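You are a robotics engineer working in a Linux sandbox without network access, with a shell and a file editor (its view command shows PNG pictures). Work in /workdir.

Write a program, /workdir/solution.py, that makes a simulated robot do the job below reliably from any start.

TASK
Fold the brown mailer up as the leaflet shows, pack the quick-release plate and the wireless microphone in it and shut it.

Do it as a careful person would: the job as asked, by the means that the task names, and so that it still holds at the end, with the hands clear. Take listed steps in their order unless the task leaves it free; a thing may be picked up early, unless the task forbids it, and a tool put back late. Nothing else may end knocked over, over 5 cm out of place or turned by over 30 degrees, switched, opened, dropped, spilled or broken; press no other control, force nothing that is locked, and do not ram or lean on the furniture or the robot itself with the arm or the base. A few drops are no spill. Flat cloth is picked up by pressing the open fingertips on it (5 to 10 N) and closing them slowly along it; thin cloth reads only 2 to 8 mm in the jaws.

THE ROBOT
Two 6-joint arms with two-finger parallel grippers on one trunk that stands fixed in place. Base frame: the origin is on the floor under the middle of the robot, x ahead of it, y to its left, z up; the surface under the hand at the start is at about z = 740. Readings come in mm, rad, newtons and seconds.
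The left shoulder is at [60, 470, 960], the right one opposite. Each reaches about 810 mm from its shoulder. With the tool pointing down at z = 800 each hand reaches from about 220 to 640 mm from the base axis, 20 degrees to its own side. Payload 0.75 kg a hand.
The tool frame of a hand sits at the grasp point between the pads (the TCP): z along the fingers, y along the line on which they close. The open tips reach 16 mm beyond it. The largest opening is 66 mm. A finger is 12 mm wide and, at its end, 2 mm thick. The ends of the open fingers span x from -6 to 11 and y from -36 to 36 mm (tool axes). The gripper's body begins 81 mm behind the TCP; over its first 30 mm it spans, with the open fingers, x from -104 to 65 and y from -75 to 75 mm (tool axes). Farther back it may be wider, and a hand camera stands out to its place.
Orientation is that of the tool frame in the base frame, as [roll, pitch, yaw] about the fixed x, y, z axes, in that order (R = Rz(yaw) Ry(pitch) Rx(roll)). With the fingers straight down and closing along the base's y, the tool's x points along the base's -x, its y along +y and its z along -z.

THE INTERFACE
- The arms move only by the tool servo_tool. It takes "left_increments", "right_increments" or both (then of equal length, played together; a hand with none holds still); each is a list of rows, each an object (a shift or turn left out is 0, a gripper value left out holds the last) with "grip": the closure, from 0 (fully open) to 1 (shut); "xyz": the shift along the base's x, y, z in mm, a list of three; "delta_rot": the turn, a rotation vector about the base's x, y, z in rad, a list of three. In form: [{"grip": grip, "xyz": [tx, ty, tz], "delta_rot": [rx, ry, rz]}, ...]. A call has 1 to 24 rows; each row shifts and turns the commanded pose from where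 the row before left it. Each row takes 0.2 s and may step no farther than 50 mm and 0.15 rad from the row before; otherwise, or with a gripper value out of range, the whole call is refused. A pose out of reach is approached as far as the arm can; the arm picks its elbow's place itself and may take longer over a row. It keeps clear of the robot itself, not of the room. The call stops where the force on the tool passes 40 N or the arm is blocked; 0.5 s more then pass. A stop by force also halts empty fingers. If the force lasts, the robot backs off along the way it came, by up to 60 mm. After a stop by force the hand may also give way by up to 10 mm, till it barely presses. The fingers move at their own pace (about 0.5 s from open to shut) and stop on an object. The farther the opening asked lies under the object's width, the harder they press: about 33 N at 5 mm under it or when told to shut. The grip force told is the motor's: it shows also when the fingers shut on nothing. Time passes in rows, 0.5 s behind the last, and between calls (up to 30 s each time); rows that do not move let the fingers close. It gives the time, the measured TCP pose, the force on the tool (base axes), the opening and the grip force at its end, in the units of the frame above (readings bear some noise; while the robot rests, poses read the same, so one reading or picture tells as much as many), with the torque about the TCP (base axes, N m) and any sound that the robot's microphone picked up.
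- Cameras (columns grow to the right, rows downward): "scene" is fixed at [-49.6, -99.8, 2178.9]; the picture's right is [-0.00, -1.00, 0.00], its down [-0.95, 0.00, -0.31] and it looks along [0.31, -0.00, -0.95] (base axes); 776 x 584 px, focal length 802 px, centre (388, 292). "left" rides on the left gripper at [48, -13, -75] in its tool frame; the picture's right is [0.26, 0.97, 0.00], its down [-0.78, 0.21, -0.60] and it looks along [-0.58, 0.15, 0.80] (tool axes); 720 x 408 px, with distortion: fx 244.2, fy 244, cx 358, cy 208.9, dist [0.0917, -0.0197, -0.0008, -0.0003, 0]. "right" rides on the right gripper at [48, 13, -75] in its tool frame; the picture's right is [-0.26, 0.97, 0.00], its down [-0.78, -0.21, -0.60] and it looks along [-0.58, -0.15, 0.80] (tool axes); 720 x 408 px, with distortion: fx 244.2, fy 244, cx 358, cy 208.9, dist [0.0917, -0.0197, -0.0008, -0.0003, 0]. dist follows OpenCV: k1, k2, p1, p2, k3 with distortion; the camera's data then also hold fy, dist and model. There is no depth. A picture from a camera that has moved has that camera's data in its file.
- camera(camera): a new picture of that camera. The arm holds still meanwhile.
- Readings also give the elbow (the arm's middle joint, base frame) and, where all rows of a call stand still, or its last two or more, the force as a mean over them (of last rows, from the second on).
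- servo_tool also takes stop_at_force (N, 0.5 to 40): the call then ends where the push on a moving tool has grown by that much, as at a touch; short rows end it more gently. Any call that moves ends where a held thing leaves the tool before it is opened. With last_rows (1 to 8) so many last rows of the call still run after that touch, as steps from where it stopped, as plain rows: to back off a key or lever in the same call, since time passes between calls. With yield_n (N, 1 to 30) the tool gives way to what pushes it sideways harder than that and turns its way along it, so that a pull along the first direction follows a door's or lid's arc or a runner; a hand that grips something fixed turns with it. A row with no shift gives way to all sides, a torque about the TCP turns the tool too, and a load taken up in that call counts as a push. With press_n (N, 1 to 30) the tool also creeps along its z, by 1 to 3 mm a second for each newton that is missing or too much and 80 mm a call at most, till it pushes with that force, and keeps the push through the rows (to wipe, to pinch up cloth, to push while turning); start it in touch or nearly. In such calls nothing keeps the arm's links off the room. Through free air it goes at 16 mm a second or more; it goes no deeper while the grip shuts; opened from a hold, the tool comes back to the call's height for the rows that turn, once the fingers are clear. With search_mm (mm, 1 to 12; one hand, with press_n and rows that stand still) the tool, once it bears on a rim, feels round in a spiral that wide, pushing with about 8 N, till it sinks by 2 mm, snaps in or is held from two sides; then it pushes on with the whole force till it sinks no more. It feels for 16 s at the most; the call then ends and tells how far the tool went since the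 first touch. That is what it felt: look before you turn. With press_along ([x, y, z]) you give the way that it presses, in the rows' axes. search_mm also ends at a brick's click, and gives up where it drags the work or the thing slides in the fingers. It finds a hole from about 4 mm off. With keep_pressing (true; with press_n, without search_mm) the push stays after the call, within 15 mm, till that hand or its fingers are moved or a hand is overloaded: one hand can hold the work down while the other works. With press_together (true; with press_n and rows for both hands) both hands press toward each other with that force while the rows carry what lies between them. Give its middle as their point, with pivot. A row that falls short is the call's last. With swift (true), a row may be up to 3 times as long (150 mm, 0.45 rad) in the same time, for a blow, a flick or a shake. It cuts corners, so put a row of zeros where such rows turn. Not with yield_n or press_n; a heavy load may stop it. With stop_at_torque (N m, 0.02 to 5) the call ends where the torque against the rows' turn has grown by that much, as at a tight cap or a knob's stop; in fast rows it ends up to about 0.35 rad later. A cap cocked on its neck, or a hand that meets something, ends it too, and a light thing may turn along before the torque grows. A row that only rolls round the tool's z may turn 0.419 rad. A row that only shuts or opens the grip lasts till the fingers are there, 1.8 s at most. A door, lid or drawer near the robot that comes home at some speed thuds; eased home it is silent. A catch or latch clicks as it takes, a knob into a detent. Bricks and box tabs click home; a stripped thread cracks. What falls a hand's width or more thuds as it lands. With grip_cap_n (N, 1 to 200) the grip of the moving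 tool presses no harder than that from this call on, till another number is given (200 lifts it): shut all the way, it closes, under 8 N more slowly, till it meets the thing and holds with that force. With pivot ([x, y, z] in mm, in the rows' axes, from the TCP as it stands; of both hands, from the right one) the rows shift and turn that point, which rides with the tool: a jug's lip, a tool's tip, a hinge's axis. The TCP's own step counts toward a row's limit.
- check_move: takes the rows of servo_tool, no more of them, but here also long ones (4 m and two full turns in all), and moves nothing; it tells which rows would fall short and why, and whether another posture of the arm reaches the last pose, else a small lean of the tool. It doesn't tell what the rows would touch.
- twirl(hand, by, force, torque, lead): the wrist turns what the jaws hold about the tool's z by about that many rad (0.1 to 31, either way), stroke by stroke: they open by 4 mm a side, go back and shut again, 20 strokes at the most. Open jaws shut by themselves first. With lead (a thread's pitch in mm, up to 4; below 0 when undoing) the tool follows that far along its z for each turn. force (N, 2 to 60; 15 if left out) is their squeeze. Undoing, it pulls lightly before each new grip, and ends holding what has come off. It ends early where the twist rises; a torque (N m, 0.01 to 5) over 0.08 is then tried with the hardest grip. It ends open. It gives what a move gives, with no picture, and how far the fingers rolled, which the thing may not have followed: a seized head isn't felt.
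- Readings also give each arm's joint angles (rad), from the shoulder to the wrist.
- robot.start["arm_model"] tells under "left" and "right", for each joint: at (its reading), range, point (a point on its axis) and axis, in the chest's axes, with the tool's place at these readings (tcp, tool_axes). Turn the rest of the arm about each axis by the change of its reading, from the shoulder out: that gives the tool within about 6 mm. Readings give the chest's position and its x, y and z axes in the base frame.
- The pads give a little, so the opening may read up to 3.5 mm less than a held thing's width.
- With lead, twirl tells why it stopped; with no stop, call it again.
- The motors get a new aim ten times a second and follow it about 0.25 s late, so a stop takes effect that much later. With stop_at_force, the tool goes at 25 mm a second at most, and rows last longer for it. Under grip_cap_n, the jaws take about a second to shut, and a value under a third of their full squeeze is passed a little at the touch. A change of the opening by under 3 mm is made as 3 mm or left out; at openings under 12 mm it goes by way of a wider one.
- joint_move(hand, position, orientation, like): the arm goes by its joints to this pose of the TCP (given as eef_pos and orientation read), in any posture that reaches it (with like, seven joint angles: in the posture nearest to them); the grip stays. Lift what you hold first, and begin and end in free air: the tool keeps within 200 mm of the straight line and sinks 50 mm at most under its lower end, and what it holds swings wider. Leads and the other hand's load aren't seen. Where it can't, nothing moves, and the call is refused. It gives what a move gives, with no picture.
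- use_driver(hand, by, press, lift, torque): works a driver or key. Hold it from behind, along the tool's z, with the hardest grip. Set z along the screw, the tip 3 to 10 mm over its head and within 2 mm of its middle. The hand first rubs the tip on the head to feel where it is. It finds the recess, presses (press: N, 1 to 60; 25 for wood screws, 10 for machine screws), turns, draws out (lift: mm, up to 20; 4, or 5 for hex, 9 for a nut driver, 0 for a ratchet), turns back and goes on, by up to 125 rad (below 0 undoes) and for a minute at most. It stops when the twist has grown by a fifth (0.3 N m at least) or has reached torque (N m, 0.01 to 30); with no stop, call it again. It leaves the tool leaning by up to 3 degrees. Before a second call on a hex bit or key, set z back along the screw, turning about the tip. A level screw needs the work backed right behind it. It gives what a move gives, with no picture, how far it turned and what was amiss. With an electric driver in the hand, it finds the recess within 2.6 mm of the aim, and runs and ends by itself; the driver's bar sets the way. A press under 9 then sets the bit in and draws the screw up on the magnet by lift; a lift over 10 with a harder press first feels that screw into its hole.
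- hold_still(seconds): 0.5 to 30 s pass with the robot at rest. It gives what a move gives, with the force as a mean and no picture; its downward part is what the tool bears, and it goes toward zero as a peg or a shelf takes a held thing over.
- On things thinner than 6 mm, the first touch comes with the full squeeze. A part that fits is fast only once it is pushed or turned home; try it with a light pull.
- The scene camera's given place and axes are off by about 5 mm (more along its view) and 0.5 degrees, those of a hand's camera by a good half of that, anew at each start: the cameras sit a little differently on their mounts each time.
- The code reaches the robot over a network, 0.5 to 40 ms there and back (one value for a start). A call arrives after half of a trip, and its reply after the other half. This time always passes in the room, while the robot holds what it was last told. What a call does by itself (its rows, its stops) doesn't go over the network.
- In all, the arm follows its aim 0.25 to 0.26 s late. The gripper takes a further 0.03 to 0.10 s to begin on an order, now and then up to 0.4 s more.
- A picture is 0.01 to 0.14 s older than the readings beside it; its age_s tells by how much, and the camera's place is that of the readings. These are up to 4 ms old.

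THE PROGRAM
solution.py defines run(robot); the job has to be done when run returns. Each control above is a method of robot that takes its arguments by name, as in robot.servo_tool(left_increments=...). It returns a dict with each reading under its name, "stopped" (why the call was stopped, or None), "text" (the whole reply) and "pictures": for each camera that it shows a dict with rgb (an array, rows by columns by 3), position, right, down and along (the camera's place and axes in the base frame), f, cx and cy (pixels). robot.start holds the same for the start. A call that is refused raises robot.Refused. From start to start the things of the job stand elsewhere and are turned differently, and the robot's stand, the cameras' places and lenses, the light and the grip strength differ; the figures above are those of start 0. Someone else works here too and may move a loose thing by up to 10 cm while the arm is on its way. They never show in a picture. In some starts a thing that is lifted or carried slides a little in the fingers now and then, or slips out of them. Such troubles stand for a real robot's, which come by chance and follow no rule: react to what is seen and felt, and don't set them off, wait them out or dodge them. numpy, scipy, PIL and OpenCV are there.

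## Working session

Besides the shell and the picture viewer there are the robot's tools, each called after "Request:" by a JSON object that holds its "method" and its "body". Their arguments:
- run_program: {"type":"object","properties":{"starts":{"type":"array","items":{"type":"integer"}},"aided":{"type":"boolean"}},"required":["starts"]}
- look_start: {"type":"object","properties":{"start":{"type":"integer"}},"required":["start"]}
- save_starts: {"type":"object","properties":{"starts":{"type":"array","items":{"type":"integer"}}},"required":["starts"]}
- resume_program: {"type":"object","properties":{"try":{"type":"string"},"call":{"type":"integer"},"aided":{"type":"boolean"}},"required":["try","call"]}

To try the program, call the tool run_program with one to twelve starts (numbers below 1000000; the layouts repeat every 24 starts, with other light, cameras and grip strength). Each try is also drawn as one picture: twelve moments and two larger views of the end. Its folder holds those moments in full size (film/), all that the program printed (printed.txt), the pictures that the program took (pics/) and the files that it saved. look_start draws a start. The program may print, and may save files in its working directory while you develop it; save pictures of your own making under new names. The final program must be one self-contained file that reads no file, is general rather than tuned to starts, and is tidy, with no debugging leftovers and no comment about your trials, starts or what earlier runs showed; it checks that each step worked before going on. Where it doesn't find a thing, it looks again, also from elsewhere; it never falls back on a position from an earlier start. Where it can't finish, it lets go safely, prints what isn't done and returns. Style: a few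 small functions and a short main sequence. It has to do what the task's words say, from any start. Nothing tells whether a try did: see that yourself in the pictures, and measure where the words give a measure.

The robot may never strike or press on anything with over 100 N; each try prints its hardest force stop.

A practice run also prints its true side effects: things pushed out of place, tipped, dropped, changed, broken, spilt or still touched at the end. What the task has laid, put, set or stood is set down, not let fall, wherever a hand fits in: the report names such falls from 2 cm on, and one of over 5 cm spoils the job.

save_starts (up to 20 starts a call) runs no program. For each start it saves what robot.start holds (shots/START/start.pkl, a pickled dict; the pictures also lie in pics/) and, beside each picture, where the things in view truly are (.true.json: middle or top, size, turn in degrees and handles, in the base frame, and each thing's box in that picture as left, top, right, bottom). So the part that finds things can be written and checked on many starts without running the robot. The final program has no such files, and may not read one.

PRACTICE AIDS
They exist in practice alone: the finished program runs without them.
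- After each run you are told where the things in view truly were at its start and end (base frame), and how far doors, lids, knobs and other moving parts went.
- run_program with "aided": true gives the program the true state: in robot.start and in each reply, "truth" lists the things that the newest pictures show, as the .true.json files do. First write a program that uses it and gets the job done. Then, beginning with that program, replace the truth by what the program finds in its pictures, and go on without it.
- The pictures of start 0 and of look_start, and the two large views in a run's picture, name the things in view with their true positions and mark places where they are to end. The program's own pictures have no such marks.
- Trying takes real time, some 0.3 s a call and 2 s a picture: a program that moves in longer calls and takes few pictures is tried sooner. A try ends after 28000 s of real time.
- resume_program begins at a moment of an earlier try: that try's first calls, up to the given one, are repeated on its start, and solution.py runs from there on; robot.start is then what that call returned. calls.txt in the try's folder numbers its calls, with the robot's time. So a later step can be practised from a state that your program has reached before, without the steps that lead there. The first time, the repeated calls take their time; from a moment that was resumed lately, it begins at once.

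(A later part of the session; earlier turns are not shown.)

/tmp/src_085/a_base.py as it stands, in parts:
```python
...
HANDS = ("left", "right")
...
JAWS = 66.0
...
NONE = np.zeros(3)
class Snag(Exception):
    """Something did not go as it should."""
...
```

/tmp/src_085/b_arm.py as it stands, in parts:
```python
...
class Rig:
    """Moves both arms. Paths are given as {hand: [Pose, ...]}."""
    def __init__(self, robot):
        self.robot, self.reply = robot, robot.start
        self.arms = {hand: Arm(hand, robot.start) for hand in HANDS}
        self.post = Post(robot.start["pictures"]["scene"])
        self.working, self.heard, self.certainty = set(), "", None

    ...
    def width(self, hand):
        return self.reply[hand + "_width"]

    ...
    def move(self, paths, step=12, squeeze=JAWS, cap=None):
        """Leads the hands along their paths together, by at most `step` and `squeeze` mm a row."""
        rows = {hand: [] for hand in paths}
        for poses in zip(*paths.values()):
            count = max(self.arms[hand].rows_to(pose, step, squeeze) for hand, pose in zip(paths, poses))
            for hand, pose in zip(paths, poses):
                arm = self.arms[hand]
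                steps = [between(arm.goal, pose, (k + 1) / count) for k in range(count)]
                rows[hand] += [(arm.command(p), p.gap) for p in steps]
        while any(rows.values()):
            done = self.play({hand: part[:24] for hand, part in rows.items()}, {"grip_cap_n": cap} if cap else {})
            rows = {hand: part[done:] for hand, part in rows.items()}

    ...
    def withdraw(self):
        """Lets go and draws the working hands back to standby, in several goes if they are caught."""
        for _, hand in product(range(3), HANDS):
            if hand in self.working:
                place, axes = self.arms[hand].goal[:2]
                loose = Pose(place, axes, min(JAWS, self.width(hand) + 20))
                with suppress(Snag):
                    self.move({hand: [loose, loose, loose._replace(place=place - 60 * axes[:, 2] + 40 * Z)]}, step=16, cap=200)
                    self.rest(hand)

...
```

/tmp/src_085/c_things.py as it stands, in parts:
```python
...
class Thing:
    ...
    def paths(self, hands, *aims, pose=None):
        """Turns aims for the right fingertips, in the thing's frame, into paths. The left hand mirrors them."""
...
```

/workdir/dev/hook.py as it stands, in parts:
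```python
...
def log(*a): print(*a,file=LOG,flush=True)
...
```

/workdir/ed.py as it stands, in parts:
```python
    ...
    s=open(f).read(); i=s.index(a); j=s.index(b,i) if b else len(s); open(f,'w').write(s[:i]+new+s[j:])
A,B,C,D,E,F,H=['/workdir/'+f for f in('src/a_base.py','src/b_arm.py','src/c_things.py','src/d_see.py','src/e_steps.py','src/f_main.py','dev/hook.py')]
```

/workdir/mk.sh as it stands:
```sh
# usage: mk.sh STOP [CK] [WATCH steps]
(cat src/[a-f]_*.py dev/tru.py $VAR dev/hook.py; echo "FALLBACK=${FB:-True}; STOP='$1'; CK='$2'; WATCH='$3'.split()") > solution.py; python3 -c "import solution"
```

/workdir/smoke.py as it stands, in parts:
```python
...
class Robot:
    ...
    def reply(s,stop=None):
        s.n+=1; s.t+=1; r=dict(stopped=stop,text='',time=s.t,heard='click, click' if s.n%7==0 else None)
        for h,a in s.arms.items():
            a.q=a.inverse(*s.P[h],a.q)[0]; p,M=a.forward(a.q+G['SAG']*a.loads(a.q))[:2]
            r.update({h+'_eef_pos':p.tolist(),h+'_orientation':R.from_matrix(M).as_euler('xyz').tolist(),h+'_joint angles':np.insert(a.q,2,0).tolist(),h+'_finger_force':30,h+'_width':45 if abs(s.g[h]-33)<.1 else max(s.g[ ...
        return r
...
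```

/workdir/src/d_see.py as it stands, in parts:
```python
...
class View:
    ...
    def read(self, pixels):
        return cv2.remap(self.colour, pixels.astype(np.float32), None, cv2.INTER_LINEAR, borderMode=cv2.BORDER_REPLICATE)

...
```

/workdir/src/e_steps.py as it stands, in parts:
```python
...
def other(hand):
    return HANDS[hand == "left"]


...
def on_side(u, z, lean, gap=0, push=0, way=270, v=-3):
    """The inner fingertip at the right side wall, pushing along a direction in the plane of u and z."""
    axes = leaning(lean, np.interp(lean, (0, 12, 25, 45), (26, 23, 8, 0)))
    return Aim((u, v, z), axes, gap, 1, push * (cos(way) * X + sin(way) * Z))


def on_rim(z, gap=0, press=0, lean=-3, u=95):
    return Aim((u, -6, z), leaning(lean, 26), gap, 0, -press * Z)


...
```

```bash
cd /workdir && sed -n 175,327p src/d_see.py; ls runs | tail -5
```

```text
    """How well the outline of a flat thing shows, for each yaw and each point of the grid."""
    maps, cover = np.zeros((16, *GRID.shape[:2]), np.float32), 1
    for colour, shown in from_above(views, thing.thickness / 2):
        by_y, by_x = np.gradient(cv2.GaussianBlur(colour, (0, 0), 0.8), CELL, axis=(0, 1))
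        for k in range(16):
            strength = thing.contrast(-9 * (cos(22.5 * k) * by_x + sin(22.5 * k) * by_y))
            maps[k] += cv2.dilate(np.float32(shown * np.clip(strength, 0, 0.25)), disc(tolerance)) * shown
        cover += shown
    thing.pose[:] = 0
    _, rims, _, across, outline = thing.edges(1e5 * Z)
    rims, facings = rims[outline][::2, :2] / CELL, np.degrees(np.arctan2(across[:, 1], across[:, 0]))[outline][::2]
    margin = int(np.linalg.norm(rims, axis=1).max()) + 1
    maps = np.pad(maps / cover, ((0, 0), (margin, margin), (margin, margin)))
    for yaw in yaws:
        corners = margin + np.rint(rims @ turn(Z, yaw)[:2, :2].T).astype(int)
        yield sum(maps[round((facing + yaw) / 22.5) % 16, j:j + cover.shape[0], i:i + cover.shape[1]]
                  for (i, j), facing in zip(corners, facings))


def print_scores(views, thing, yaws):
    """How well the pale marks on a thing's top stand out, for each yaw and each point of the grid."""
    pale, cover = 0, 1
    for colour, shown in from_above(views, thing.thickness):
        pale += shown * np.minimum(cv2.morphologyEx(colour.mean(axis=2), cv2.MORPH_TOPHAT, disc(9)), 0.25)
        cover += shown

    def mean(patch, yaw):
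        inside = cv2.fillPoly(np.zeros((41, 41), np.float32), [np.int32(16 * (20 + patch @ turn(Z, yaw)[:2, :2].T / CELL))], 1, shift=4)
        return cv2.filter2D(pale / cover, -1, inside / inside.sum())
    for yaw in yaws:
        plain = np.max([mean(patch, yaw) for patch in thing.plains], axis=0)
        yield np.sqrt(np.prod([np.maximum(mean(mark, yaw) - plain, 0) for mark in thing.marks], axis=0))


def places(views, thing, tolerance, count):
    """The best scores of a flat thing anywhere on the table, each with its pose."""
    yaws = np.linspace(-180, 180, max(36, int(np.abs(thing.samples).max() / 3)), endpoint=False)
    scores = np.array(list(outline_scores(views, thing, tolerance, yaws)))
    if thing.marks:
        scores *= 0.02 + np.array(list(print_scores(views, thing, yaws)))
    for _ in range(count):
        k, j, i = np.unravel_index(scores.argmax(), scores.shape)
        yield scores[k, j, i], np.r_[GRID[j, i], np.radians(yaws[k])]
        scores[:, np.linalg.norm(GRID - GRID[j, i], axis=2) < 50] = 0


def sightings(views, blank, doubt):
    """Where each camera is by its own picture of the flat blank, and the weights of that finding."""
    sizes = doubt * np.repeat([15, 0.05], 3)
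    for view in views:
        knobs = [(view.nudge, k, size) for k, size in enumerate(sizes)]
        support, information = refine([view], blank, knobs, search([view], blank, knobs))
        if support.sum() > max(25, 0.35 * len(support)):
            spread = np.linalg.inv(information) * np.outer(sizes, sizes) + np.diag(np.repeat([0.4, 0.0015], 3) ** 2)
            yield view, *view.pose(), np.linalg.cholesky(np.linalg.inv(spread)).T


def calibrate(rig, views, blank):
    """Finds the errors of arms and cameras, and the blank's place, that explain all pictures together."""
    mounts = [*rig.arms.values(), rig.post]
    sizes = np.concatenate([mount.sizes for mount in mounts] + [(50, 50, 0.2)])
    cuts = np.cumsum([len(mount.sizes) for mount in mounts])
    x = before = np.concatenate([mount.errors for mount in mounts] + [NONE]) / sizes
    prior = block_diag(np.eye(cuts[-1]) if rig.certainty is None else rig.certainty, np.eye(3))

    def misfits(x):
        *errors, moved = np.split(x * sizes, cuts)
        back, centre = rotation(-moved[2] * Z), np.r_[blank.pose[:2], TABLE]
        yield prior @ (x - before)
        for view, place, axes, weight in found:
            p, r = view.mount.camera_pose(view.q, errors[mounts.index(view.mount)])
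            miss = weight @ np.r_[back @ (p - centre - moved * [1, 1, 0]) + centre - place, turn_between(axes, back @ r)]
            yield miss * np.sqrt(np.log1p(miss @ miss / 24) / (miss @ miss / 24 + 1e-12))
    for doubt in (1, 0.3):
        found = list(sightings(views, blank, doubt))
        result = least_squares(lambda x: np.concatenate(list(misfits(x))), x, method="lm", ftol=1e-4)
        *errors, moved = np.split(result.x * sizes, cuts)
        blank.pose += moved
        x = np.r_[result.x[:-3], NONE]
        for mount, part in zip(mounts, errors):
            mount.errors = part
        for view in views:
            view.reset()
    for arm in rig.arms.values():
        arm.rise = 0.0
        arm.rest_at(arm.q, arm.goal.gap, arm.way)
    rig.certainty = np.linalg.cholesky(np.linalg.inv(np.linalg.inv(result.jac.T @ result.jac)[:-3, :-3])).T
    return [sighting[0] for sighting, miss in zip(found, result.fun[len(x):].reshape(-1, 6)) if miss @ miss < 16]


def pose_knobs(thing, shift, spin):
    return [(thing.pose, k, size) for k, size in enumerate((shift, shift, spin))]


def share(weights):
    return weights.sum() / (len(weights) + 10)


def fit(views, thing, shift, spin, others=()):
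    """Moves a thing onto its edges near where it is believed to lie. Returns the share of them that show."""
    knobs = pose_knobs(thing, shift, spin)
    search(views, thing, knobs, 30)
    return share(refine(views, thing, pose_knobs(thing, shift / 2, spin / 2) + list(others))[0])


def locate(views, item, avoid):
    """Finds an item anywhere on the table but at the places to avoid."""
    fits = [(0, *item.pose)]
    for score, item.pose[:] in list(places(views, item, 6, 3 + len(avoid))):
        if all(np.linalg.norm((item.pose - place)[:2]) > 45 for place in avoid):
            fits.append((score * fit(views, item, 10, 0.15), *item.pose))
    item.pose[:] = max(fits)[1:]


def agreement(view, thing):
    """The share of the thing's edges that one picture shows about where they should be."""
    strength = view.edges(thing, 3).strength
    return np.sum(strength.max(axis=1) > 0.08) / (len(strength) + 3)


def support(views, thing):
    """The evidence for the thing as it is believed to lie: edges that show count for it, missing ones against."""
    strength = np.concatenate([view.edges(thing, 2).strength for view in views]) * np.exp(-np.linspace(-1, 1, 9) ** 2 / 2)
    return np.sum(np.clip(strength.max(axis=1) / 0.16, 0, 1) - 0.4)


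def scan(views, box, name, angles):
    """Sets one fold to the angle that the pictures support best."""
    scores = []
    for angle in angles:
        box.folds[name] = angle
        scores.append(support(views, box))
    box.folds[name] = angles[np.argmax(scores)]


def roam(view, thing):
    """Poses that one picture suggests for a thing that has been pushed and turned a good way."""
    for thing.pose[:] in thing.pose + np.outer(np.linspace(-0.75, 0.75, 7), Z):
        for shift in (45, 15):
            search([view], thing, pose_knobs(thing, shift, 0.07), 70)
        yield thing.pose.copy()


def track(views, box, changed):
    """Follows the mailer's place and folds. The changed folds are looked for over their whole range."""
    folds = [(box.folds, name, 3) for name in box.panels if name != "base" and "top" not in name]
    if fit(views, box, 12, 0.05, folds) < 0.35:
        candidates = [box.pose.copy(), *roam(views[-1], box), *(pose for _, pose in places(views, box, 12, 2))]
        box.pose[:] = max((fit(views, box, 12, 0.05), *box.pose) for box.pose[:] in candidates)[1:]
    for name in changed:
        scan(views, box, name, np.arange(0, 121, 2.0))
    nudges = [(view.nudge, k, size) for view in views for k, size in enumerate(np.repeat([0.7, 0.002], 3))]
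    return share(refine(views, box, pose_knobs(box, 5, 0.02) + folds + nudges)[0])
091_start494
091_start496
091_start498
091_start500
091_start502
```

```bash
cd /workdir && python3 - <<'E'
import glob
def seq(d):
    L=[l.split() for l in open(d+'/calls.txt') if l[0].isdigit()]
    t=[float(l[1]) for l in L]; k=[l[3][0] for l in L]
    s=''.join(k)
    i=s.find('cjssjsssssjssssss')
    if i<0: i=s.find('cjssjssssssjssssss')
    if i<0: return 'none'
    out=[]
    for j in range(i+2,len(s)):
        if s[j]=='c': break
        out.append(('J' if s[j]=='j' else '')+'%.1f'%(t[j]-t[j-1]))
    return L[i][0]+' '+' '.join(out)
for d in sorted(glob.glob('runs/091_start*'))+sorted(glob.glob('runs/090_start*')): print(d[-8:],seq(d))
E
grep -h "Backing off" runs/08[1567]_start*/printed.txt runs/09*_start*/printed.txt | cut -c1-110 | sort | uniq -c; cat dev/hook.py
```

```text
start482 394 1.9 2.8 J2.0 1.5 1.7 5.4 1.3 2.3 2.1 J3.3 1.4 2.1 2.9 3.2 3.5 4.1 1.8 3.3 3.1 1.5 1.2 3.1 2.1 1.9 2.4 J3.7
start483 371 2.0 2.7 J1.8 1.8 1.7 5.4 1.3 2.3 2.1 J3.2 1.5 2.2 2.9 3.1 3.6 4.2 1.9 3.3 2.8 1.5 1.1 3.4 1.5 1.1 3.1 5.4 1.3 2.3 1.7 2.3 J3.7
start487 354 1.9 2.7 J1.9 1.5 2.0 5.3 1.4 2.3 2.1 J3.2 1.3 2.1 2.9 3.2 3.5 4.1 1.8 3.3 3.1 2.1 1.1 3.3 2.2 1.9 2.5 J3.8
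start490 503 1.9 2.7 J2.0 1.6 1.8 5.3 1.3 2.3 2.2 J3.1 1.5 2.2 2.9 3.2 3.5 4.1 1.7 3.4 5.5 1.5 1.2 3.7 1.5 1.1 3.0 2.1 1.9 2.3 J3.8
start491 393 2.0 2.7 J2.0 1.5 1.8 5.4 1.3 2.4 2.1 J3.3 1.3 2.4 2.9 3.2 3.5 4.2 1.8 3.3 3.0 1.5 1.2 2.9 2.2 2.1 2.4 J3.9
start492 354 1.9 2.8 J1.9 1.6 1.7 5.4 1.3 2.3 2.2 J3.1 1.4 2.1 3.0 3.1 3.5 4.2 1.7 3.4 12.6 1.5 1.1 3.0 2.1 1.9 2.4 J3.8
start493 356 2.0 2.8 J1.9 1.5 1.8 5.4 1.3 2.3 2.2 J3.2 1.3 2.1 3.0 3.1 3.6 4.1 1.8 3.3 2.8 1.5 1.2 8.1 1.5 1.2 2.9 2.2 1.9 2.4 J3.8
start494 447 1.9 2.8 J2.0 1.5 1.8 5.3 1.4 2.3 2.2 J3.1 1.4 2.1 2.9 3.2 3.6 4.1 1.7 3.4 7.8 1.5 1.1 3.0 2.1 1.9 2.4 J3.7
start496 374 2.1 2.7 J2.0 1.5 1.8 5.3 1.4 2.3 2.1 J3.2 1.3 2.1 3.0 3.1 3.6 4.2 1.7 3.4 7.5 1.6 1.1 2.9 2.2 1.9 2.4 J3.7
start498 372 1.9 2.9 J2.0 1.5 1.7 5.4 1.3 2.3 2.1 J3.2 1.5 2.1 3.0 3.1 3.5 4.2 1.7 3.9 12.3 1.5 1.1 3.2 2.1 1.9 2.3 J3.8
start500 410 1.9 2.8 J1.9 1.5 1.8 5.3 1.4 2.3 2.1 J3.3 1.4 2.2 2.9 3.1 3.6 4.1 1.8 3.3 12.4 1.5 1.1 2.8 2.1 1.9 2.4 J3.7
start502 409 2.0 2.7 J2.1 1.5 1.8 5.4 1.3 2.3 2.2 J3.1 1.4 2.1 3.0 3.1 3.6 4.1 1.8 3.4 2.2 2.2 1.7 2.4 2.3 J3.9
start225 373 2.0 2.7 J2.0 1.7 1.7 5.4 1.3 2.4 2.1 J3.2 1.3 2.2 3.0 3.1 3.6 4.1 1.8 3.3 3.0 1.5 1.2 2.9 2.1 2.0 2.3 J3.8
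start303 429 2.0 2.7 J1.9 1.7 1.7 5.4 1.3 2.4 2.1 J3.2 1.3 2.4 2.9 3.2 3.6 4.2 1.7 3.4 12.7 1.6 1.6 3.0 2.2 2.1 2.4 J3.8
start305 374 2.0 2.7 J1.9 1.7 1.7 5.4 1.3 2.4 2.1 J3.1 1.4 2.1 2.9 3.2 3.6 4.2 1.7 3.9 8.5 1.5 1.1 3.1 2.1 1.9 2.4 J3.8
start307 431 1.9 2.7 J2.0 1.5 1.7 5.4 1.3 2.3 2.1 J3.3 1.3 2.2 2.9 3.1 3.5 4.2 1.7 3.5 12.6 1.5 1.1 3.3 2.1 2.4 2.3 J3.8
start309 none
start311 372 1.9 2.7 J2.0 1.5 1.7 5.4 1.3 2.3 2.1 J3.2 1.3 2.1 3.0 3.1 3.5 4.2 1.9 3.3 3.3 1.6 1.1 2.9 2.1 1.9 2.4 J3.7
start312 391 1.9 2.8 J2.0 1.5 1.7 5.4 1.3 2.4 2.2 J3.2 1.3 2.2 2.9 3.2 3.5 4.2 1.7 3.3 2.8 1.5 1.1 3.2 2.1 1.9 2.4 J3.7
start313 354 1.9 2.8 J1.9 1.5 1.7 5.4 1.3 2.5 2.1 J3.5 1.3 2.2 2.9 3.2 3.5 4.2 1.7 3.4 2.7 1.5 1.2 13.1 1.6 1.1 3.3 2.2 2.1 2.4 J3.8
start316 353 2.0 2.7 J1.9 1.5 1.7 5.4 1.3 2.3 2.1 J3.2 1.3 2.2 2.9 3.1 3.6 4.1 1.7 3.4 7.7 1.5 1.1 3.2 2.1 1.9 2.3 J3.8
start317 373 1.9 2.7 J1.9 1.6 1.7 5.4 1.3 2.4 2.1 J3.2 1.3 2.1 3.0 3.1 3.6 4.1 1.8 3.3 12.4 1.5 1.1 3.2 2.1 1.9 2.4 J3.7
start318 392 2.0 2.7 J1.9 1.5 1.8 5.4 1.3 2.4 2.1 J3.2 1.3 2.1 2.9 3.2 3.5 4.4 1.7 3.3 13.0 1.5 1.1 3.1 2.2 1.9 2.3 J3.8
start320 412 1.9 2.8 J1.9 1.5 1.7 5.4 1.3 2.3 2.1 J3.2 1.6 2.1 3.0 3.1 3.6 4.1 1.8 3.3 7.6 1.5 1.1 2.8 2.1 1.9 2.3 J3.7
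      1 Backing off: a finger has landed on the microphone
      3 Backing off: a finger has landed on the quick-release plate
      1 Backing off: stopped in row 7 (left hand): the force on the tool passed its limit at 40 N (the readings are fr
      1 Backing off: stopped in row 9 (right hand): the force on the tool passed its limit at 40 N (the readings are f
      9 Backing off: the item is not in the fingers
      6 Backing off: the microphone is not where it should be
     11 Backing off: the quick-release plate is not where it should be
import pickle,copy,traceback,time
class Spy:
    def __init__(s,robot): s.robot=robot; s.n=0; s.start=robot.start; s.Refused=robot.Refused; s.T={}; s.pic=0; s.t=0
    def __getattr__(s,k):
        def g(**a):
            s.n+=1; r=getattr(s.robot,k)(**a); s.t=r.get('time',s.t)
            if k=='camera': s.T.update({t['name']:t for t in r.get('truth',[])}); s.pic+=1
            else: s.T={}if k=='servo_tool' else s.T
            if r.get('stopped') or r.get('heard'): log('   !',s.n,(r.get('stopped') or '')[:70],r.get('heard') or '')
            return r
        return g
LOG=open('log.txt','w'); REC=[]; TOUCH=[]; ST=dict(G=np.zeros(3),step='')
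def log(*a): print(*a,file=LOG,flush=True)
def state(rig): return dict(errors={h:a.errors.copy() for h,a in rig.arms.items()},rise={h:a.rise for h,a in rig.arms.items()},post=rig.post.errors.copy(),certainty=rig.certainty)
_View=View
class View(_View):
    def __init__(s,rig,camera):
        super().__init__(rig,camera); s.rec=dict(camera=camera,q={h:a.q for h,a in rig.arms.items()},pic=rig.robot.pic)
def record(kind,views,thing,**k):
    REC.append(dict(kind=kind,step=ST['step'],views=[v.rec for v in views],name=thing.name,pose=thing.pose.copy(),folds=dict(thing.folds),T=dict(RIG.robot.T),G=ST['G'].copy(),**state(RIG),**k)); pickle.dump(REC,open('rec.pkl','wb'))
_track=track
def track(views,box,*a,**k):
    record('track',views,box,args=copy.deepcopy(a)); r=_track(views,box,*a,**k); ST['sh']=ST.get('sh','')+' %.2f'%r; return r
_look=look
def look(rig,box,*a):
    try: return _look(rig,box,*a)
    finally: tell(box)
def tell(box):
    r=ST.pop('sh',''); T=RIG.robot.T; p=true_pose(T) if T else None
    if p is None: log('  look'+r,box.pose.round(2),fstr(box.folds)); return
    F=true_folds(T); g=gauged(ST['G'],p); b=T.get('brown mailer',{})
    log('  look'+r,'at (%.0f %.0f %.1f)'%(*p[:2],np.degrees(p[2])),'tilt%s'%b['tilt'] if b.get('tilt') else '','err',perr(box.pose,g),fstr(F,box.folds))
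    if FALLBACK:
        if np.abs([*(box.pose-g)[:2],150*wrap((box.pose-g)[2])]).max()>(4 if ST.get('cal') else 10): box.pose[:]=g; log('   pose from truth')
        for n,v in F.items():
            if abs(box.folds[n]-v)>8: box.folds[n]=v
_calibrate=calibrate
def calibrate(rig,views,blank):
    record('cal',views,blank); t=time.process_time(); r=_calibrate(rig,views,blank); p=true_pose(rig.robot.T) if rig.robot.T else None
    if p is not None: ST['G']=gauge(blank.pose,p)
    ST['cal']=len(views)>15; log('  cal',len(r),'/',len(views),'gauge',perr(ST['G'],NONE),'%.0fs'%(time.process_time()-t)); return r
def item_err(item):
    t=RIG.robot.T.get(item.name[4:].replace('micro','wireless micro'))
    return 'at %s err '%t['centre']+perr(item.pose,gauged(ST['G'],np.r_[t['centre'][:2],np.radians(t['yaw'])]),np.pi) if t else ''
_locate=locate
def locate(views,item,*a):
    record('locate',views,item,args=copy.deepcopy(a)); r=_locate(views,item,*a); log('  locate',item.name[4:9],item_err(item)); item_fallback(item); return r
def item_fallback(item):
    t=RIG.robot.T.get(item.name[4:].replace('micro','wireless micro'))
    if t and FALLBACK:
        p=gauged(ST['G'],np.r_[t['centre'][:2],np.radians(t['yaw'])])
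        if np.linalg.norm((p-item.pose)[:2])>8: item.pose[:2]=p[:2]; item.pose[2]+=wrap(p[2]-item.pose[2],np.pi); log('   item from truth')
_fit=fit
def fit(views,thing,*a):
    if sys._getframe(1).f_code.co_name=='confirm': record(sys._getframe(2).f_code.co_name,views,thing)
    return _fit(views,thing,*a)
_agreement=agreement
def agreement(view,item):
    r=_agreement(view,item); ST.setdefault('ag',[]).append('%.2f'%r); return r
def logged(f):
    def g(rig,*a):
        try: return f(rig,*a)
        finally:
            item=[x for x in a if isinstance(x,Thing)][-1]; ag=ST.pop('ag',[])
            if ag: log('  '+f.__name__,*ag,item_err(item))
    g.__name__=f.__name__; return g
peer=logged(peer); pack=logged(pack)
_attempt=attempt
def attempt(rig,action,*a):
    def g(rig,*a):
        try: return action(rig,*a)
        except Snag as e: log('  SNAG',getattr(action,'__name__','')  ,str(e)[:90]); raise
    return _attempt(rig,g,*a)
_touch=Rig.touch
def touch(s,paths):
    b={h:s.arms[h].rise for h in paths}; _touch(s,paths); TOUCH.append((ST['step'],{h:(s.reading(h),paths[h][-1].place[2]) for h in paths})); pickle.dump(TOUCH,open('touch.pkl','wb')); log('   touch',*['%.1f(%+.1f)'%(s.arms[h].rise,s.arms[h].rise-b[h]) for h in paths])
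Rig.touch=touch
def who(n):
    f=sys._getframe(n)
    return (f.f_back if f.f_code.co_name in('go','carry') else f).f_code.co_name
_move=Rig.move
def move(s,paths,*a,depth=1,**k):
    if depth==1 and 'split' in WATCH and who(2) in WATCH:
        for poses in zip(*paths.values()): move(s,{h:[p] for h,p in zip(paths,poses)},*a,depth=2,**k)
        return
    try: return _move(s,paths,*a,**k)
    finally:
        w=who(depth+1)
        if w not in('enter','rest','touch','peer'):
            extra=''
            if ST['step'] in WATCH or w in WATCH:
                r=s.robot.camera(camera='scene'); T=s.robot.T; b=T.get('brown mailer',{}); extra=f"{b.get('centre')} {b.get('yaw')} {b.get('tilt') or ''} "+fstr(true_folds(T))
            log('    .',s.robot.n,w,*[f"{h[0]}{np.round(s.offset(h)).astype(int).tolist()}{'w%.1f'%s.width(h) if abs(s.width(h)-s.arms[h].goal.gap)>1 or w=='pinch' else ''}".replace(' ','') for h in paths],extra)
import sys
Rig.move=move
def run(robot):
    global RIG
    box,items=make_things(); spy=Spy(robot); first=0
    if CK:
        def gap(c):
            n=pickle.load(open('/workdir/runs/'+c,'rb'))['n']; L=[l.split() for l in open('/workdir/runs/'+c.split('/')[0]+'/log.txt') if l[0] in '#E']
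            return min(abs(float(l[-1])-robot.start['time']) for l in L if int(l[-3])==n)
        ck=min(CK.split(','),key=gap); log('from',ck,gap(ck)); D=pickle.load(open('/workdir/runs/'+ck,'rb')); spy.start=D['start']; RIG=rig=Rig(spy); rig.reply=robot.start; spy.n=D['n']; ST.update(D['ST']); first=D['i']+1; rig.certainty=D['certainty']; rig.post.errors=D['post']
        for h,a in rig.arms.items(): a.__dict__.update(D['arms'][h]); a.goal=Pose(*a.goal)
        for t,(p,f) in zip([box,*items.values()],D['things']): t.pose[:]=p; t.folds.update(f)
    else: RIG=rig=Rig(spy)
    start=dict(spy.start,pictures={c:dict(p,rgb=None) for c,p in spy.start['pictures'].items()}); pickle.dump(start,open('start.pkl','wb'))
    for i,(name,(_,step,*args)) in enumerate(zip('survey parkL parkR line back front earsR earsL inner lockR lockL packL packR tuck wings lower shut'.split(),steps(items))):
        if i<first: continue
        ST['step']=name; log('#',name,'call',spy.n,'t',spy.t)
        try: step(rig,box,*args)
        except Exception as e: log('FAIL',name,traceback.format_exc() if not isinstance(e,Snag) else e); print('FAIL',name,str(e)[:80]); rig.withdraw(); spy.camera(camera='scene'); log(fstr(true_folds(spy.T))); return
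        pickle.dump(dict(start=start,n=spy.n,i=i,ST=ST,certainty=rig.certainty,post=rig.post.errors,arms={h:dict(a.__dict__,goal=tuple(a.goal)) for h,a in rig.arms.items()},things=[(t.pose,t.folds) for t in [box,*items.values()]]),open(name+'.pkl','wb'))
        if name in STOP.split(): break
    log('END call',spy.n,'t',spy.t)
```

```bash
cd /workdir && for f in $(grep -l "passed its limit\|force on the tool" runs/07[2-9]_start*/log.txt runs/08*_start*/log.txt 2>/dev/null); do echo "== $f"; grep -B2 -A7 "   ! .*force on" $f | cut -c1-170 | head -12; done; cat dev/var_roll.py; cat dev/var.py
```

```text
== runs/072_start51/log.txt
    . 452 seat_tabs l[0,0,-1] 
    . 453 seat_tabs l[-1,0,1] 
   ! 454 stopped in row 7 (left hand): the force on the tool passed its limit a 
    . 454 seat_tabs l[0,0,0]w38.4 
  SNAG roll_second_side stopped in row 7 (left hand): the force on the tool passed its limit at 40 N (the readings
    . 455 withdraw l[1,-6,10] 
    . 457 withdraw r[4,6,10] 
  look 0.47 2.7s at (405 -9 -93.4)  err [0.4 1.5 -0.3] F89 B89 L-1 lfe87 lbe86 lo42 lt31(0) li77(28) rfe90 ro90 rt81 ri99
    . 472 roll_second_side r[-2,-1,-3] 
    . 473 pinch r[-2,-2,-5]w8.4 
== runs/072_start61/log.txt
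    . 383 seat_tabs r[1,1,0] 
    . 384 seat_tabs r[1,3,0] 
   ! 385 stopped in row 7 (right hand): the force on the tool passed its limit  
    . 385 seat_tabs r[0,0,0]w35.9 
  SNAG roll_first_side stopped in row 7 (right hand): the force on the tool passed its limit at 40 N (the reading
    . 386 withdraw l[5,-3,8] 
    . 388 withdraw r[3,7,11] 
  look 0.43 2.1s at (381 7 -91.5)  err [0.4 -0.0 -0.0] L-0(-6) T-0(-9) lfe86 lbe83 lw1(6) lt1 li22 rfe87 rbe84 rw0(7) ro47(50) rt32(0) ri69(37)
    . 403 hold_floor l[-1,0,2] 
    . 406 raise_side r[-2,-1,-2] 
== runs/073_start61/log.txt
    . 468 seat_tabs r[1,3,4] 
    . 470 seat_tabs r[4,-2,1] 
   ! 471 stopped in row 20 (right hand): the force on the tool passed its limit 
    . 471 seat_tabs r[0,0,0] 
  SNAG roll_first_side stopped in row 20 (right hand): the force on the tool passed its limit at 40 N (the readin
    . 472 withdraw l[3,0,4] 
    . 474 withdraw r[3,6,18] 
  look 0.47 2.7s at (402 156 -97.8)  err [-0.0 -1.2 0.0] F72 B53 lfe86 lbe84 li24 rfe86 rbe74 rw1 ro20 rt33(0) ri72(39)
    . 489 hold_floor l[-2,0,2] 
  variant right 3.5
== runs/073_start77/log.txt
    . 475 seat_tabs r[0,1,0] 
    . 477 seat_tabs r[1,-1,-1] 
   ! 478 stopped in row 20 (right hand): the force on the tool passed its limit 
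    . 478 seat_tabs r[0,0,0]w46.2 
  SNAG roll_first_side stopped in row 20 (right hand): the force on the tool passed its limit at 40 N (the readin
    . 479 withdraw l[3,-1,6] 
    . 481 withdraw r[2,4,14] 
  look 0.44 2.6s at (417 114 -99.5)  err [-0.5 -0.3 -0.2] F72 B66 L1 T-0(-4) lfe86 lbe85 lt1 li22 rfe86 rbe84 rw1 ro40 rt41(0) ri70(21)
    . 496 hold_floor l[-2,-1,2] 
  variant right 3.5
--
    . 519 roll_over r[-12,10,-1] [419.0, 113.0, 741.0] -100.0  B89 lfe91 lbe90 lt1 rfe91 rbe85 rw1 ro41 rt46 ri77
== runs/073_start93/log.txt
   ! 448 stopped in row 11 (right hand): the held thing left the tool; the comm 
    . 450 seat_tabs r[1,-1,0] 
   ! 451 stopped in row 20 (right hand): the force on the tool passed its limit 
    . 451 seat_tabs r[0,0,0]w39.6 
  SNAG roll_first_side stopped in row 20 (right hand): the force on the tool passed its limit at 40 N (the readin
    . 452 withdraw l[1,-4,6] 
    . 454 withdraw r[0,6,14] 
  look 0.45 2.2s at (423 114 -99.8)  err [-0.0 -0.5 -0.1] F72 B66 L1 T-0(-4) lfe88 lbe84 lt1 li23 rfe84 rbe82 ro40(43) rt31(0) ri78(44)
    . 469 hold_floor l[-2,3,1] 
  variant right 0
--
    . 492 roll_over r[-9,6,-1]w45.8 [425.0, 114.0, 741.0] -100.0  F92 lfe95 lbe91 lt1 rfe88 rbe88 ro46 rt39 ri83
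== runs/074_start93/log.txt
    . 521 roll_over l[-7,-8,2]w45.6 [398.0, 6.0, 741.0] -92.0  F88 B88 lfe103 lbe103 lo59 lt85 li28 rfe90 ro90 rt83 ri97
    . 523 roll_over l[-3,-4,11]w42.0 [400.0, 5.0, 741.0] -92.0  F88 B88 lfe123 lbe123 lo63 lt81 li32 rfe90 ro90 rt83 ri97
   ! 524 stopped in row 3 (left hand): the force on the tool passed its limit a 
    . 525 roll_over l[0,0,0] [400.0, 4.0, 741.0] -92.0  F89 lfe117 lbe117 lo65 lt72 li42 rfe90 ro90 rt83 ri97
  SNAG roll_second_side stopped in row 3 (left hand): the force on the tool passed its limit at 40 N (the readings
    . 526 withdraw l[1,-5,10] 
    . 528 withdraw r[1,7,9] 
  look 0.44 2.4s at (400 5 -92.3)  err [0.7 1.0 -0.1] F89 B89 lfe87(94) lbe86 lo51 lt53(0) li46(27) rfe90 ro90 rt83 ri96(108)
    . 543 roll_second_side r[-2,0,-1] 
    . 544 pinch r[-3,-1,-3]w8.4 
--
    . 576 roll_over l[-8,-9,2]w46.1 [401.0, 4.0, 741.0] -92.0  F89 B89 lfe106 lbe106 lo59 lt85 li28 rfe90 ro90 rt83 ri97
== runs/075_start94/log.txt
    . 536 roll_over r[-4,2,-2] 
    . 537 roll_over r[-14,14,-7] 
   ! 538 stopped in row 10 (right hand): the force on the tool passed its limit 
    . 538 roll_over r[0,0,0]w35.6 
  SNAG roll_first_side stopped in row 10 (right hand): the force on the tool passed its limit at 40 N (the readin
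    . 539 withdraw l[2,-3,8] 
    . 541 withdraw r[-1,5,10] 
  look 0.16 3.5s at (425 55 -89.6)  err [1.9 -70.0 1.3] F90 B89(78) L-0(-25) T-0(10) lfe88(93) lbe84(79) lw-2 li22 rfe90(79) rbe90 ro90(116) rt81(0) ri98(16)
  look 0.16 10.5s at (425 55 -89.6)  err [1.7 -69.6 0.9] F90 B89(82) L-0(-31) T-0(6) lfe88 lbe84(74) lw-2 lo0(-4) li22(26) rfe90(81) rbe90(94) ro90(115) rt81(0) ri98(17)
FAIL lockR the mailer is not to be seen
== runs/076_start122/log.txt
    . 420 clamp_ears l[-1,1,-3] 
    . 421 clamp_ears l[7,3,4] 
   ! 424 stopped in row 24 (right hand): the force on the tool passed its limit 
    . 425 roll_again r[0,0,0]w40.6 [380.0, 8.0, 741.0] -89.0  B90 lfe85 lbe91 lo1 lt1 rfe90 rbe90 rw-1 ro89 rt23 ri101
  SNAG roll_first_side stopped in row 24 (right hand): the force on the tool passed its limit at 40 N (the readin
    . 426 withdraw l[3,-1,8] 
    . 428 withdraw r[2,5,14] 
  look 0.36 0.43 0.40 0.39 at (380 13 -90.0)  err [0.1 -1.0 -0.0] F72 B65(79) L-0(12) lfe85 lbe84 lt1 li23 rfe86 rbe83 rw-1(3) ro53 rt40 ri64
    . 443 clamp_ears l[-1,0,0]w64.8 
    . 444 clamp_ears l[-2,-1,-4] 
== runs/076_start141/log.txt
    . 387 clamp_ears l[-1,1,-3] 
    . 388 clamp_ears l[5,1,3] 
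   ! 392 stopped in row 1 (right hand): the force on the tool passed its limit  
    . 393 roll_again r[0,0,0]w36.5 [393.0, 4.0, 741.0] -88.0  B91 lfe86 lbe95 lt1 rfe92 rbe103 rw-2 ro91 rt23 ri104
  SNAG roll_first_side stopped in row 1 (right hand): the force on the tool passed its limit at 40 N (the reading
    . 394 withdraw l[2,-1,9] 
    . 396 withdraw r[2,4,9] 
  look 0.37 0.44 0.41 0.40 at (395 13 -90.5)  err [0.5 -0.4 -0.1] F72 L-1(9) lfe86 lbe85 lt1 li22 rfe86 rbe83(91) rw-1(7) ro54 rt42 ri62
    . 411 clamp_ears l[-3,1,0] 
    . 412 clamp_ears l[-2,-1,-4] 
== runs/077_start91/log.txt
    . 458 hold_floor l[-3,0,3] 
    . 461 raise_side r[0,-7,-3] 
   ! 462 stopped in row 4 (left hand): the force on the tool passed its limit a 
    . 462 raise_side r[0,0,0] 
  SNAG roll_first_side stopped in row 4 (left hand): the force on the tool passed its limit at 40 N (the readings
    . 463 withdraw l[0,-1,9] 
    . 465 withdraw r[0,-2,-3] 
END call 466 t 708.9
== runs/078_start135/log.txt
    . 401 hold_floor l[-3,2,1] 
    . 404 raise_side r[1,-10,-3] 
   ! 405 stopped in row 4 (left hand): the force on the tool passed its limit a 
    . 405 raise_side r[0,0,0] 
  SNAG roll_first_side stopped in row 4 (left hand): the force on the tool passed its limit at 40 N (the readings
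    . 406 withdraw l[3,-4,8] 
    . 408 withdraw r[-2,-2,-2] 
END call 409 t 641.4
== runs/079_start165/log.txt
    . 521 pick_up r[-1,0,-1]w45.1 
    . 522 pack r[-1,0,-1]w45.1 
   ! 523 stopped in row 9 (right hand): the force on the tool passed its limit  
    . 523 pack r[0,0,0]w45.1 
    . 524 pack r[5,3,12]w45.1 
    . 525 set_down r[4,1,10]w45.1 
    . 526 set_down r[4,1,9] 
  SNAG pack stopped in row 9 (right hand): the force on the tool passed its limit at 40 N (the reading
  locate micro at [411.0, -428.0, 749.0] err [2.1 4.8 6.4]
  look 0.32 at (337 94 -125.4)  err [1.4 -0.3 179.9] F89 B91 L6(-3) lfe90 lw0(-4) lo90 lt81 li98 rfe90 rbe90 rw1 ro90 rt82 ri98
== runs/084_start184/log.txt
    . 365 hold_floor l[-2,2,1] 
    . 368 raise_side r[0,-10,-5] 
   ! 369 stopped in row 4 (left hand): the force on the tool passed its limit a 
    . 369 raise_side r[0,0,0] 
  SNAG roll_first_side stopped in row 4 (left hand): the force on the tool passed its limit at 40 N (the readings
    . 370 withdraw l[3,-3,10] 
    . 372 withdraw r[2,-2,-1] 
  look 0.23 0.46 0.46 0.51 at (398 14 -88.3)  err [1.0 0.7 -0.1] F65 lfe86 lbe83 lt1 li19 rfe87 rbe82 rw1 rt1 ri9(17)
    . 387 hold_floor l[-2,0,2] 
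    . 390 raise_side r[0,-9,-5] 
   ! 391 stopped in row 6 (left hand): the force on the tool passed its limit a 
    . 391 raise_side r[0,0,0] 
== runs/084_start186/log.txt
    . 364 hold_floor l[-1,0,2] 
    . 367 raise_side r[1,-10,-3] 
   ! 368 stopped in row 5 (left hand): the force on the tool passed its limit a 
    . 368 raise_side r[0,0,0] 
  SNAG roll_first_side stopped in row 5 (left hand): the force on the tool passed its limit at 40 N (the readings
    . 369 withdraw l[5,-3,8] 
    . 371 withdraw r[-2,0,-4] 
  look 0.26 0.45 0.47 0.58 at (395 22 -91.2)  err [1.2 0.3 -0.1] F66 lfe87 lbe84 lo1 lt1 li17 rfe87 rbe83 rw1 rt1 ri11
    . 386 hold_floor l[-1,0,2] 
    . 389 raise_side r[1,-9,-4] 
def lock_side(rig,box,hand):
    attempt(rig,roll_first_side,box,hand)
def roll_over(rig, box, hand):
    def go(*stages, aim=on_side, **pace):
        rig.move(box.paths(hand, *starmap(aim, stages)), **pace)
    def shot():
        v=[View(rig,hand),View(rig,other(hand)),View(rig,'scene')]; record('roll',v,box); log('   pic',rig.robot.pic-2,fstr(true_folds(rig.robot.T)),'F',rig.reply.get(hand+'_ft_force'))
    go((75, 40, 33), (55, 30, 33), (35, 24, 33), (35, 24, 9), aim=under)
    go((47, 24, 9), (60, 26, 9, 2), (75, 29, 9, 3), (90, 33, 9, 4), aim=under, step=6)
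    shot()
    go((94, 79, 15, 0, 4, 205), (94, 79, 15, 44, 4, 205), step=6, squeeze=4)
    shot()
    go((90, 77, 15, 44, 15, 215), step=2.5)
    shot()
    go((85, 73, 12, 44, 22, 226), step=2.5)
    shot()
    go((80, 68, 8, 44, 18, 232), step=5)
    shot()
    go((72, 58, 4, 40, 11, 245), step=5)
    shot()
    go(*TURNING_DOWN, step=5)
_free_floor=free_floor
def peek(rig,box,hand,tag):
    rig.robot.camera(camera=hand); rig.robot.camera(camera='scene'); F=true_folds(rig.robot.T)
    log('   @',tag,hand[0],'/'.join('%.0f'%F[hand+' '+n] if hand+' '+n in F else '?' for n in('outer','top','inner')))
_roll_over=roll_over
def roll_over(rig,box,hand):
    _roll_over(rig,box,hand); peek(rig,box,hand,'down')
```

```bash
cd /workdir && export OMP_NUM_THREADS=1 OPENBLAS_NUM_THREADS=1 && cp -r src v/src_088 && python3 - <<'E'
p='src/b_arm.py'; s=open(p).read()
def sub(a,b):
    global s
    assert s.count(a)==1,a
    s=s.replace(a,b)
sub('''        self.working, self.heard, self.certainty = set(), "", None''','''        self.working, self.moved, self.heard, self.certainty = set(), set(), "", None''')
sub('''        rows = {hand: [] for hand in paths}
''','''        rows, self.moved = {hand: [] for hand in paths}, set(paths)
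''')
sub('''        """Lets go and draws the working hands back to standby, in several goes if they are caught."""
        for _, hand in product(range(3), HANDS):
''','''        """Lets go and draws the working hands back to standby, in several goes if they are caught.

        A hand that holds the work still leaves last. Jaws round something thick open wide, as it may spring open in them.
        """
        for _, hand in product(range(3), sorted(HANDS, key=lambda hand: hand not in self.moved)):
''')
sub('min(JAWS, self.width(hand) + 20)','min(JAWS, 20 + 5 * self.width(hand))')
open(p,'w').write(s)
E
cat > dev/var.py <<'E'
FORCED=set()
_play=Rig.play
def play(s,rows,options):
    import sys
    try: return _play(s,rows,options)
    finally:
        if ST['step'].startswith('lock'):
            log('      F',*[f"{h[0]}{np.linalg.norm(s.reply[h+'_ft_force']):.0f}{np.round(s.reply[h+'_ft_force']).astype(int).tolist()}".replace(' ','') for h in HANDS])
Rig.play=play
_close_side=close_side
def close_side(rig,box,hand):
    if hand in FORCED: return _close_side(rig,box,hand)
    FORCED.add(hand); helper=other(hand)
    rig.move(box.paths(hand,on_side(80,20,0,21)),step=5,squeeze=4)
    rig.move(box.paths(hand,on_rim(20,10),on_rim(20,6)),step=5,squeeze=4)
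    g=rig.arms[helper].goal; away=int(abs(rig.robot.start['left_eef_pos'][0])*10)%2 and hand=='right'
    log('   forced',hand,'away' if away else 'eased','w%.1f'%rig.width(hand))
    rig.move({helper:[g._replace(push=NONE,place=g.place+(45 if away else 3)*Z)]}); rig.moved={hand}
    raise Snag('forced')
E
VAR=dev/var.py FB=False sh mk.sh lockL && python3 smoke.py 0 1 | tail -5
```

```text
FAIL lockR 'left_ft_force'
Traceback (most recent call last):
  File "<string>", line 1709, in run
  File "<string>", line 1258, in lock_side
  File "<string>", line 1671, in attempt
  File "<string>", line 873, in attempt
  File "<string>", line 1669, in g
  File "<string>", line 1227, in roll_first_side
  File "<string>", line 1060, in hold_floor
  File "<string>", line 305, in enter
  File "<string>", line 1684, in move
  File "<string>", line 282, in move
  File "<string>", line 1587, in play
KeyError: 'left_ft_force'

During handling of the above exception, another exception occurred:

Traceback (most recent call last):
  File "/workdir/smoke.py", line 40, in <module>
    r=Robot(); G['run'](r); print('calls',r.n); os.system("grep -v '^    \\.' log.txt 2>/dev/null | grep -v 'look\\|touch\\|^#' | cut -c1-150 | tail -12")
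               ~~~~~~~~^^^
  File "<string>", line 1710, in run
  File "<string>", line 322, in withdraw
  File "<string>", line 1684, in move
  File "<string>", line 282, in move
  File "<string>", line 1587, in play
KeyError: 'left_ft_force'
```

```bash
cd /workdir && export OMP_NUM_THREADS=1 OPENBLAS_NUM_THREADS=1 && sed -i "s/s.reply\[h+'_ft_force'\]/s.reply.get(h+'_ft_force',NONE)/g" dev/var.py && VAR=dev/var.py FB=False sh mk.sh lockL && python3 smoke.py 0 1 | tail -8; grep -c forced /tmp/smoke/log.txt; grep "pic.*F \[" runs/078_start91/log.txt | head -8 | sed 's/.* F \[/[/'
```

```text
      F l0[0,0,0] r0[0,0,0]
      F l0[0,0,0] r0[0,0,0]
      F l0[0,0,0] r0[0,0,0]
   ! 425  click, click
END call 428 t 323
Backing off: forced
Backing off: forced
calls 323
4
[-9.0, -8.5, 5.1]
[8.7, 9.6, -3.9]
[-7.7, -13.7, 3.2]
[-4.4, -15.6, 9.4]
[-5.9, -14.3, 11.6]
[-8.4, -13.4, 15.8]
```

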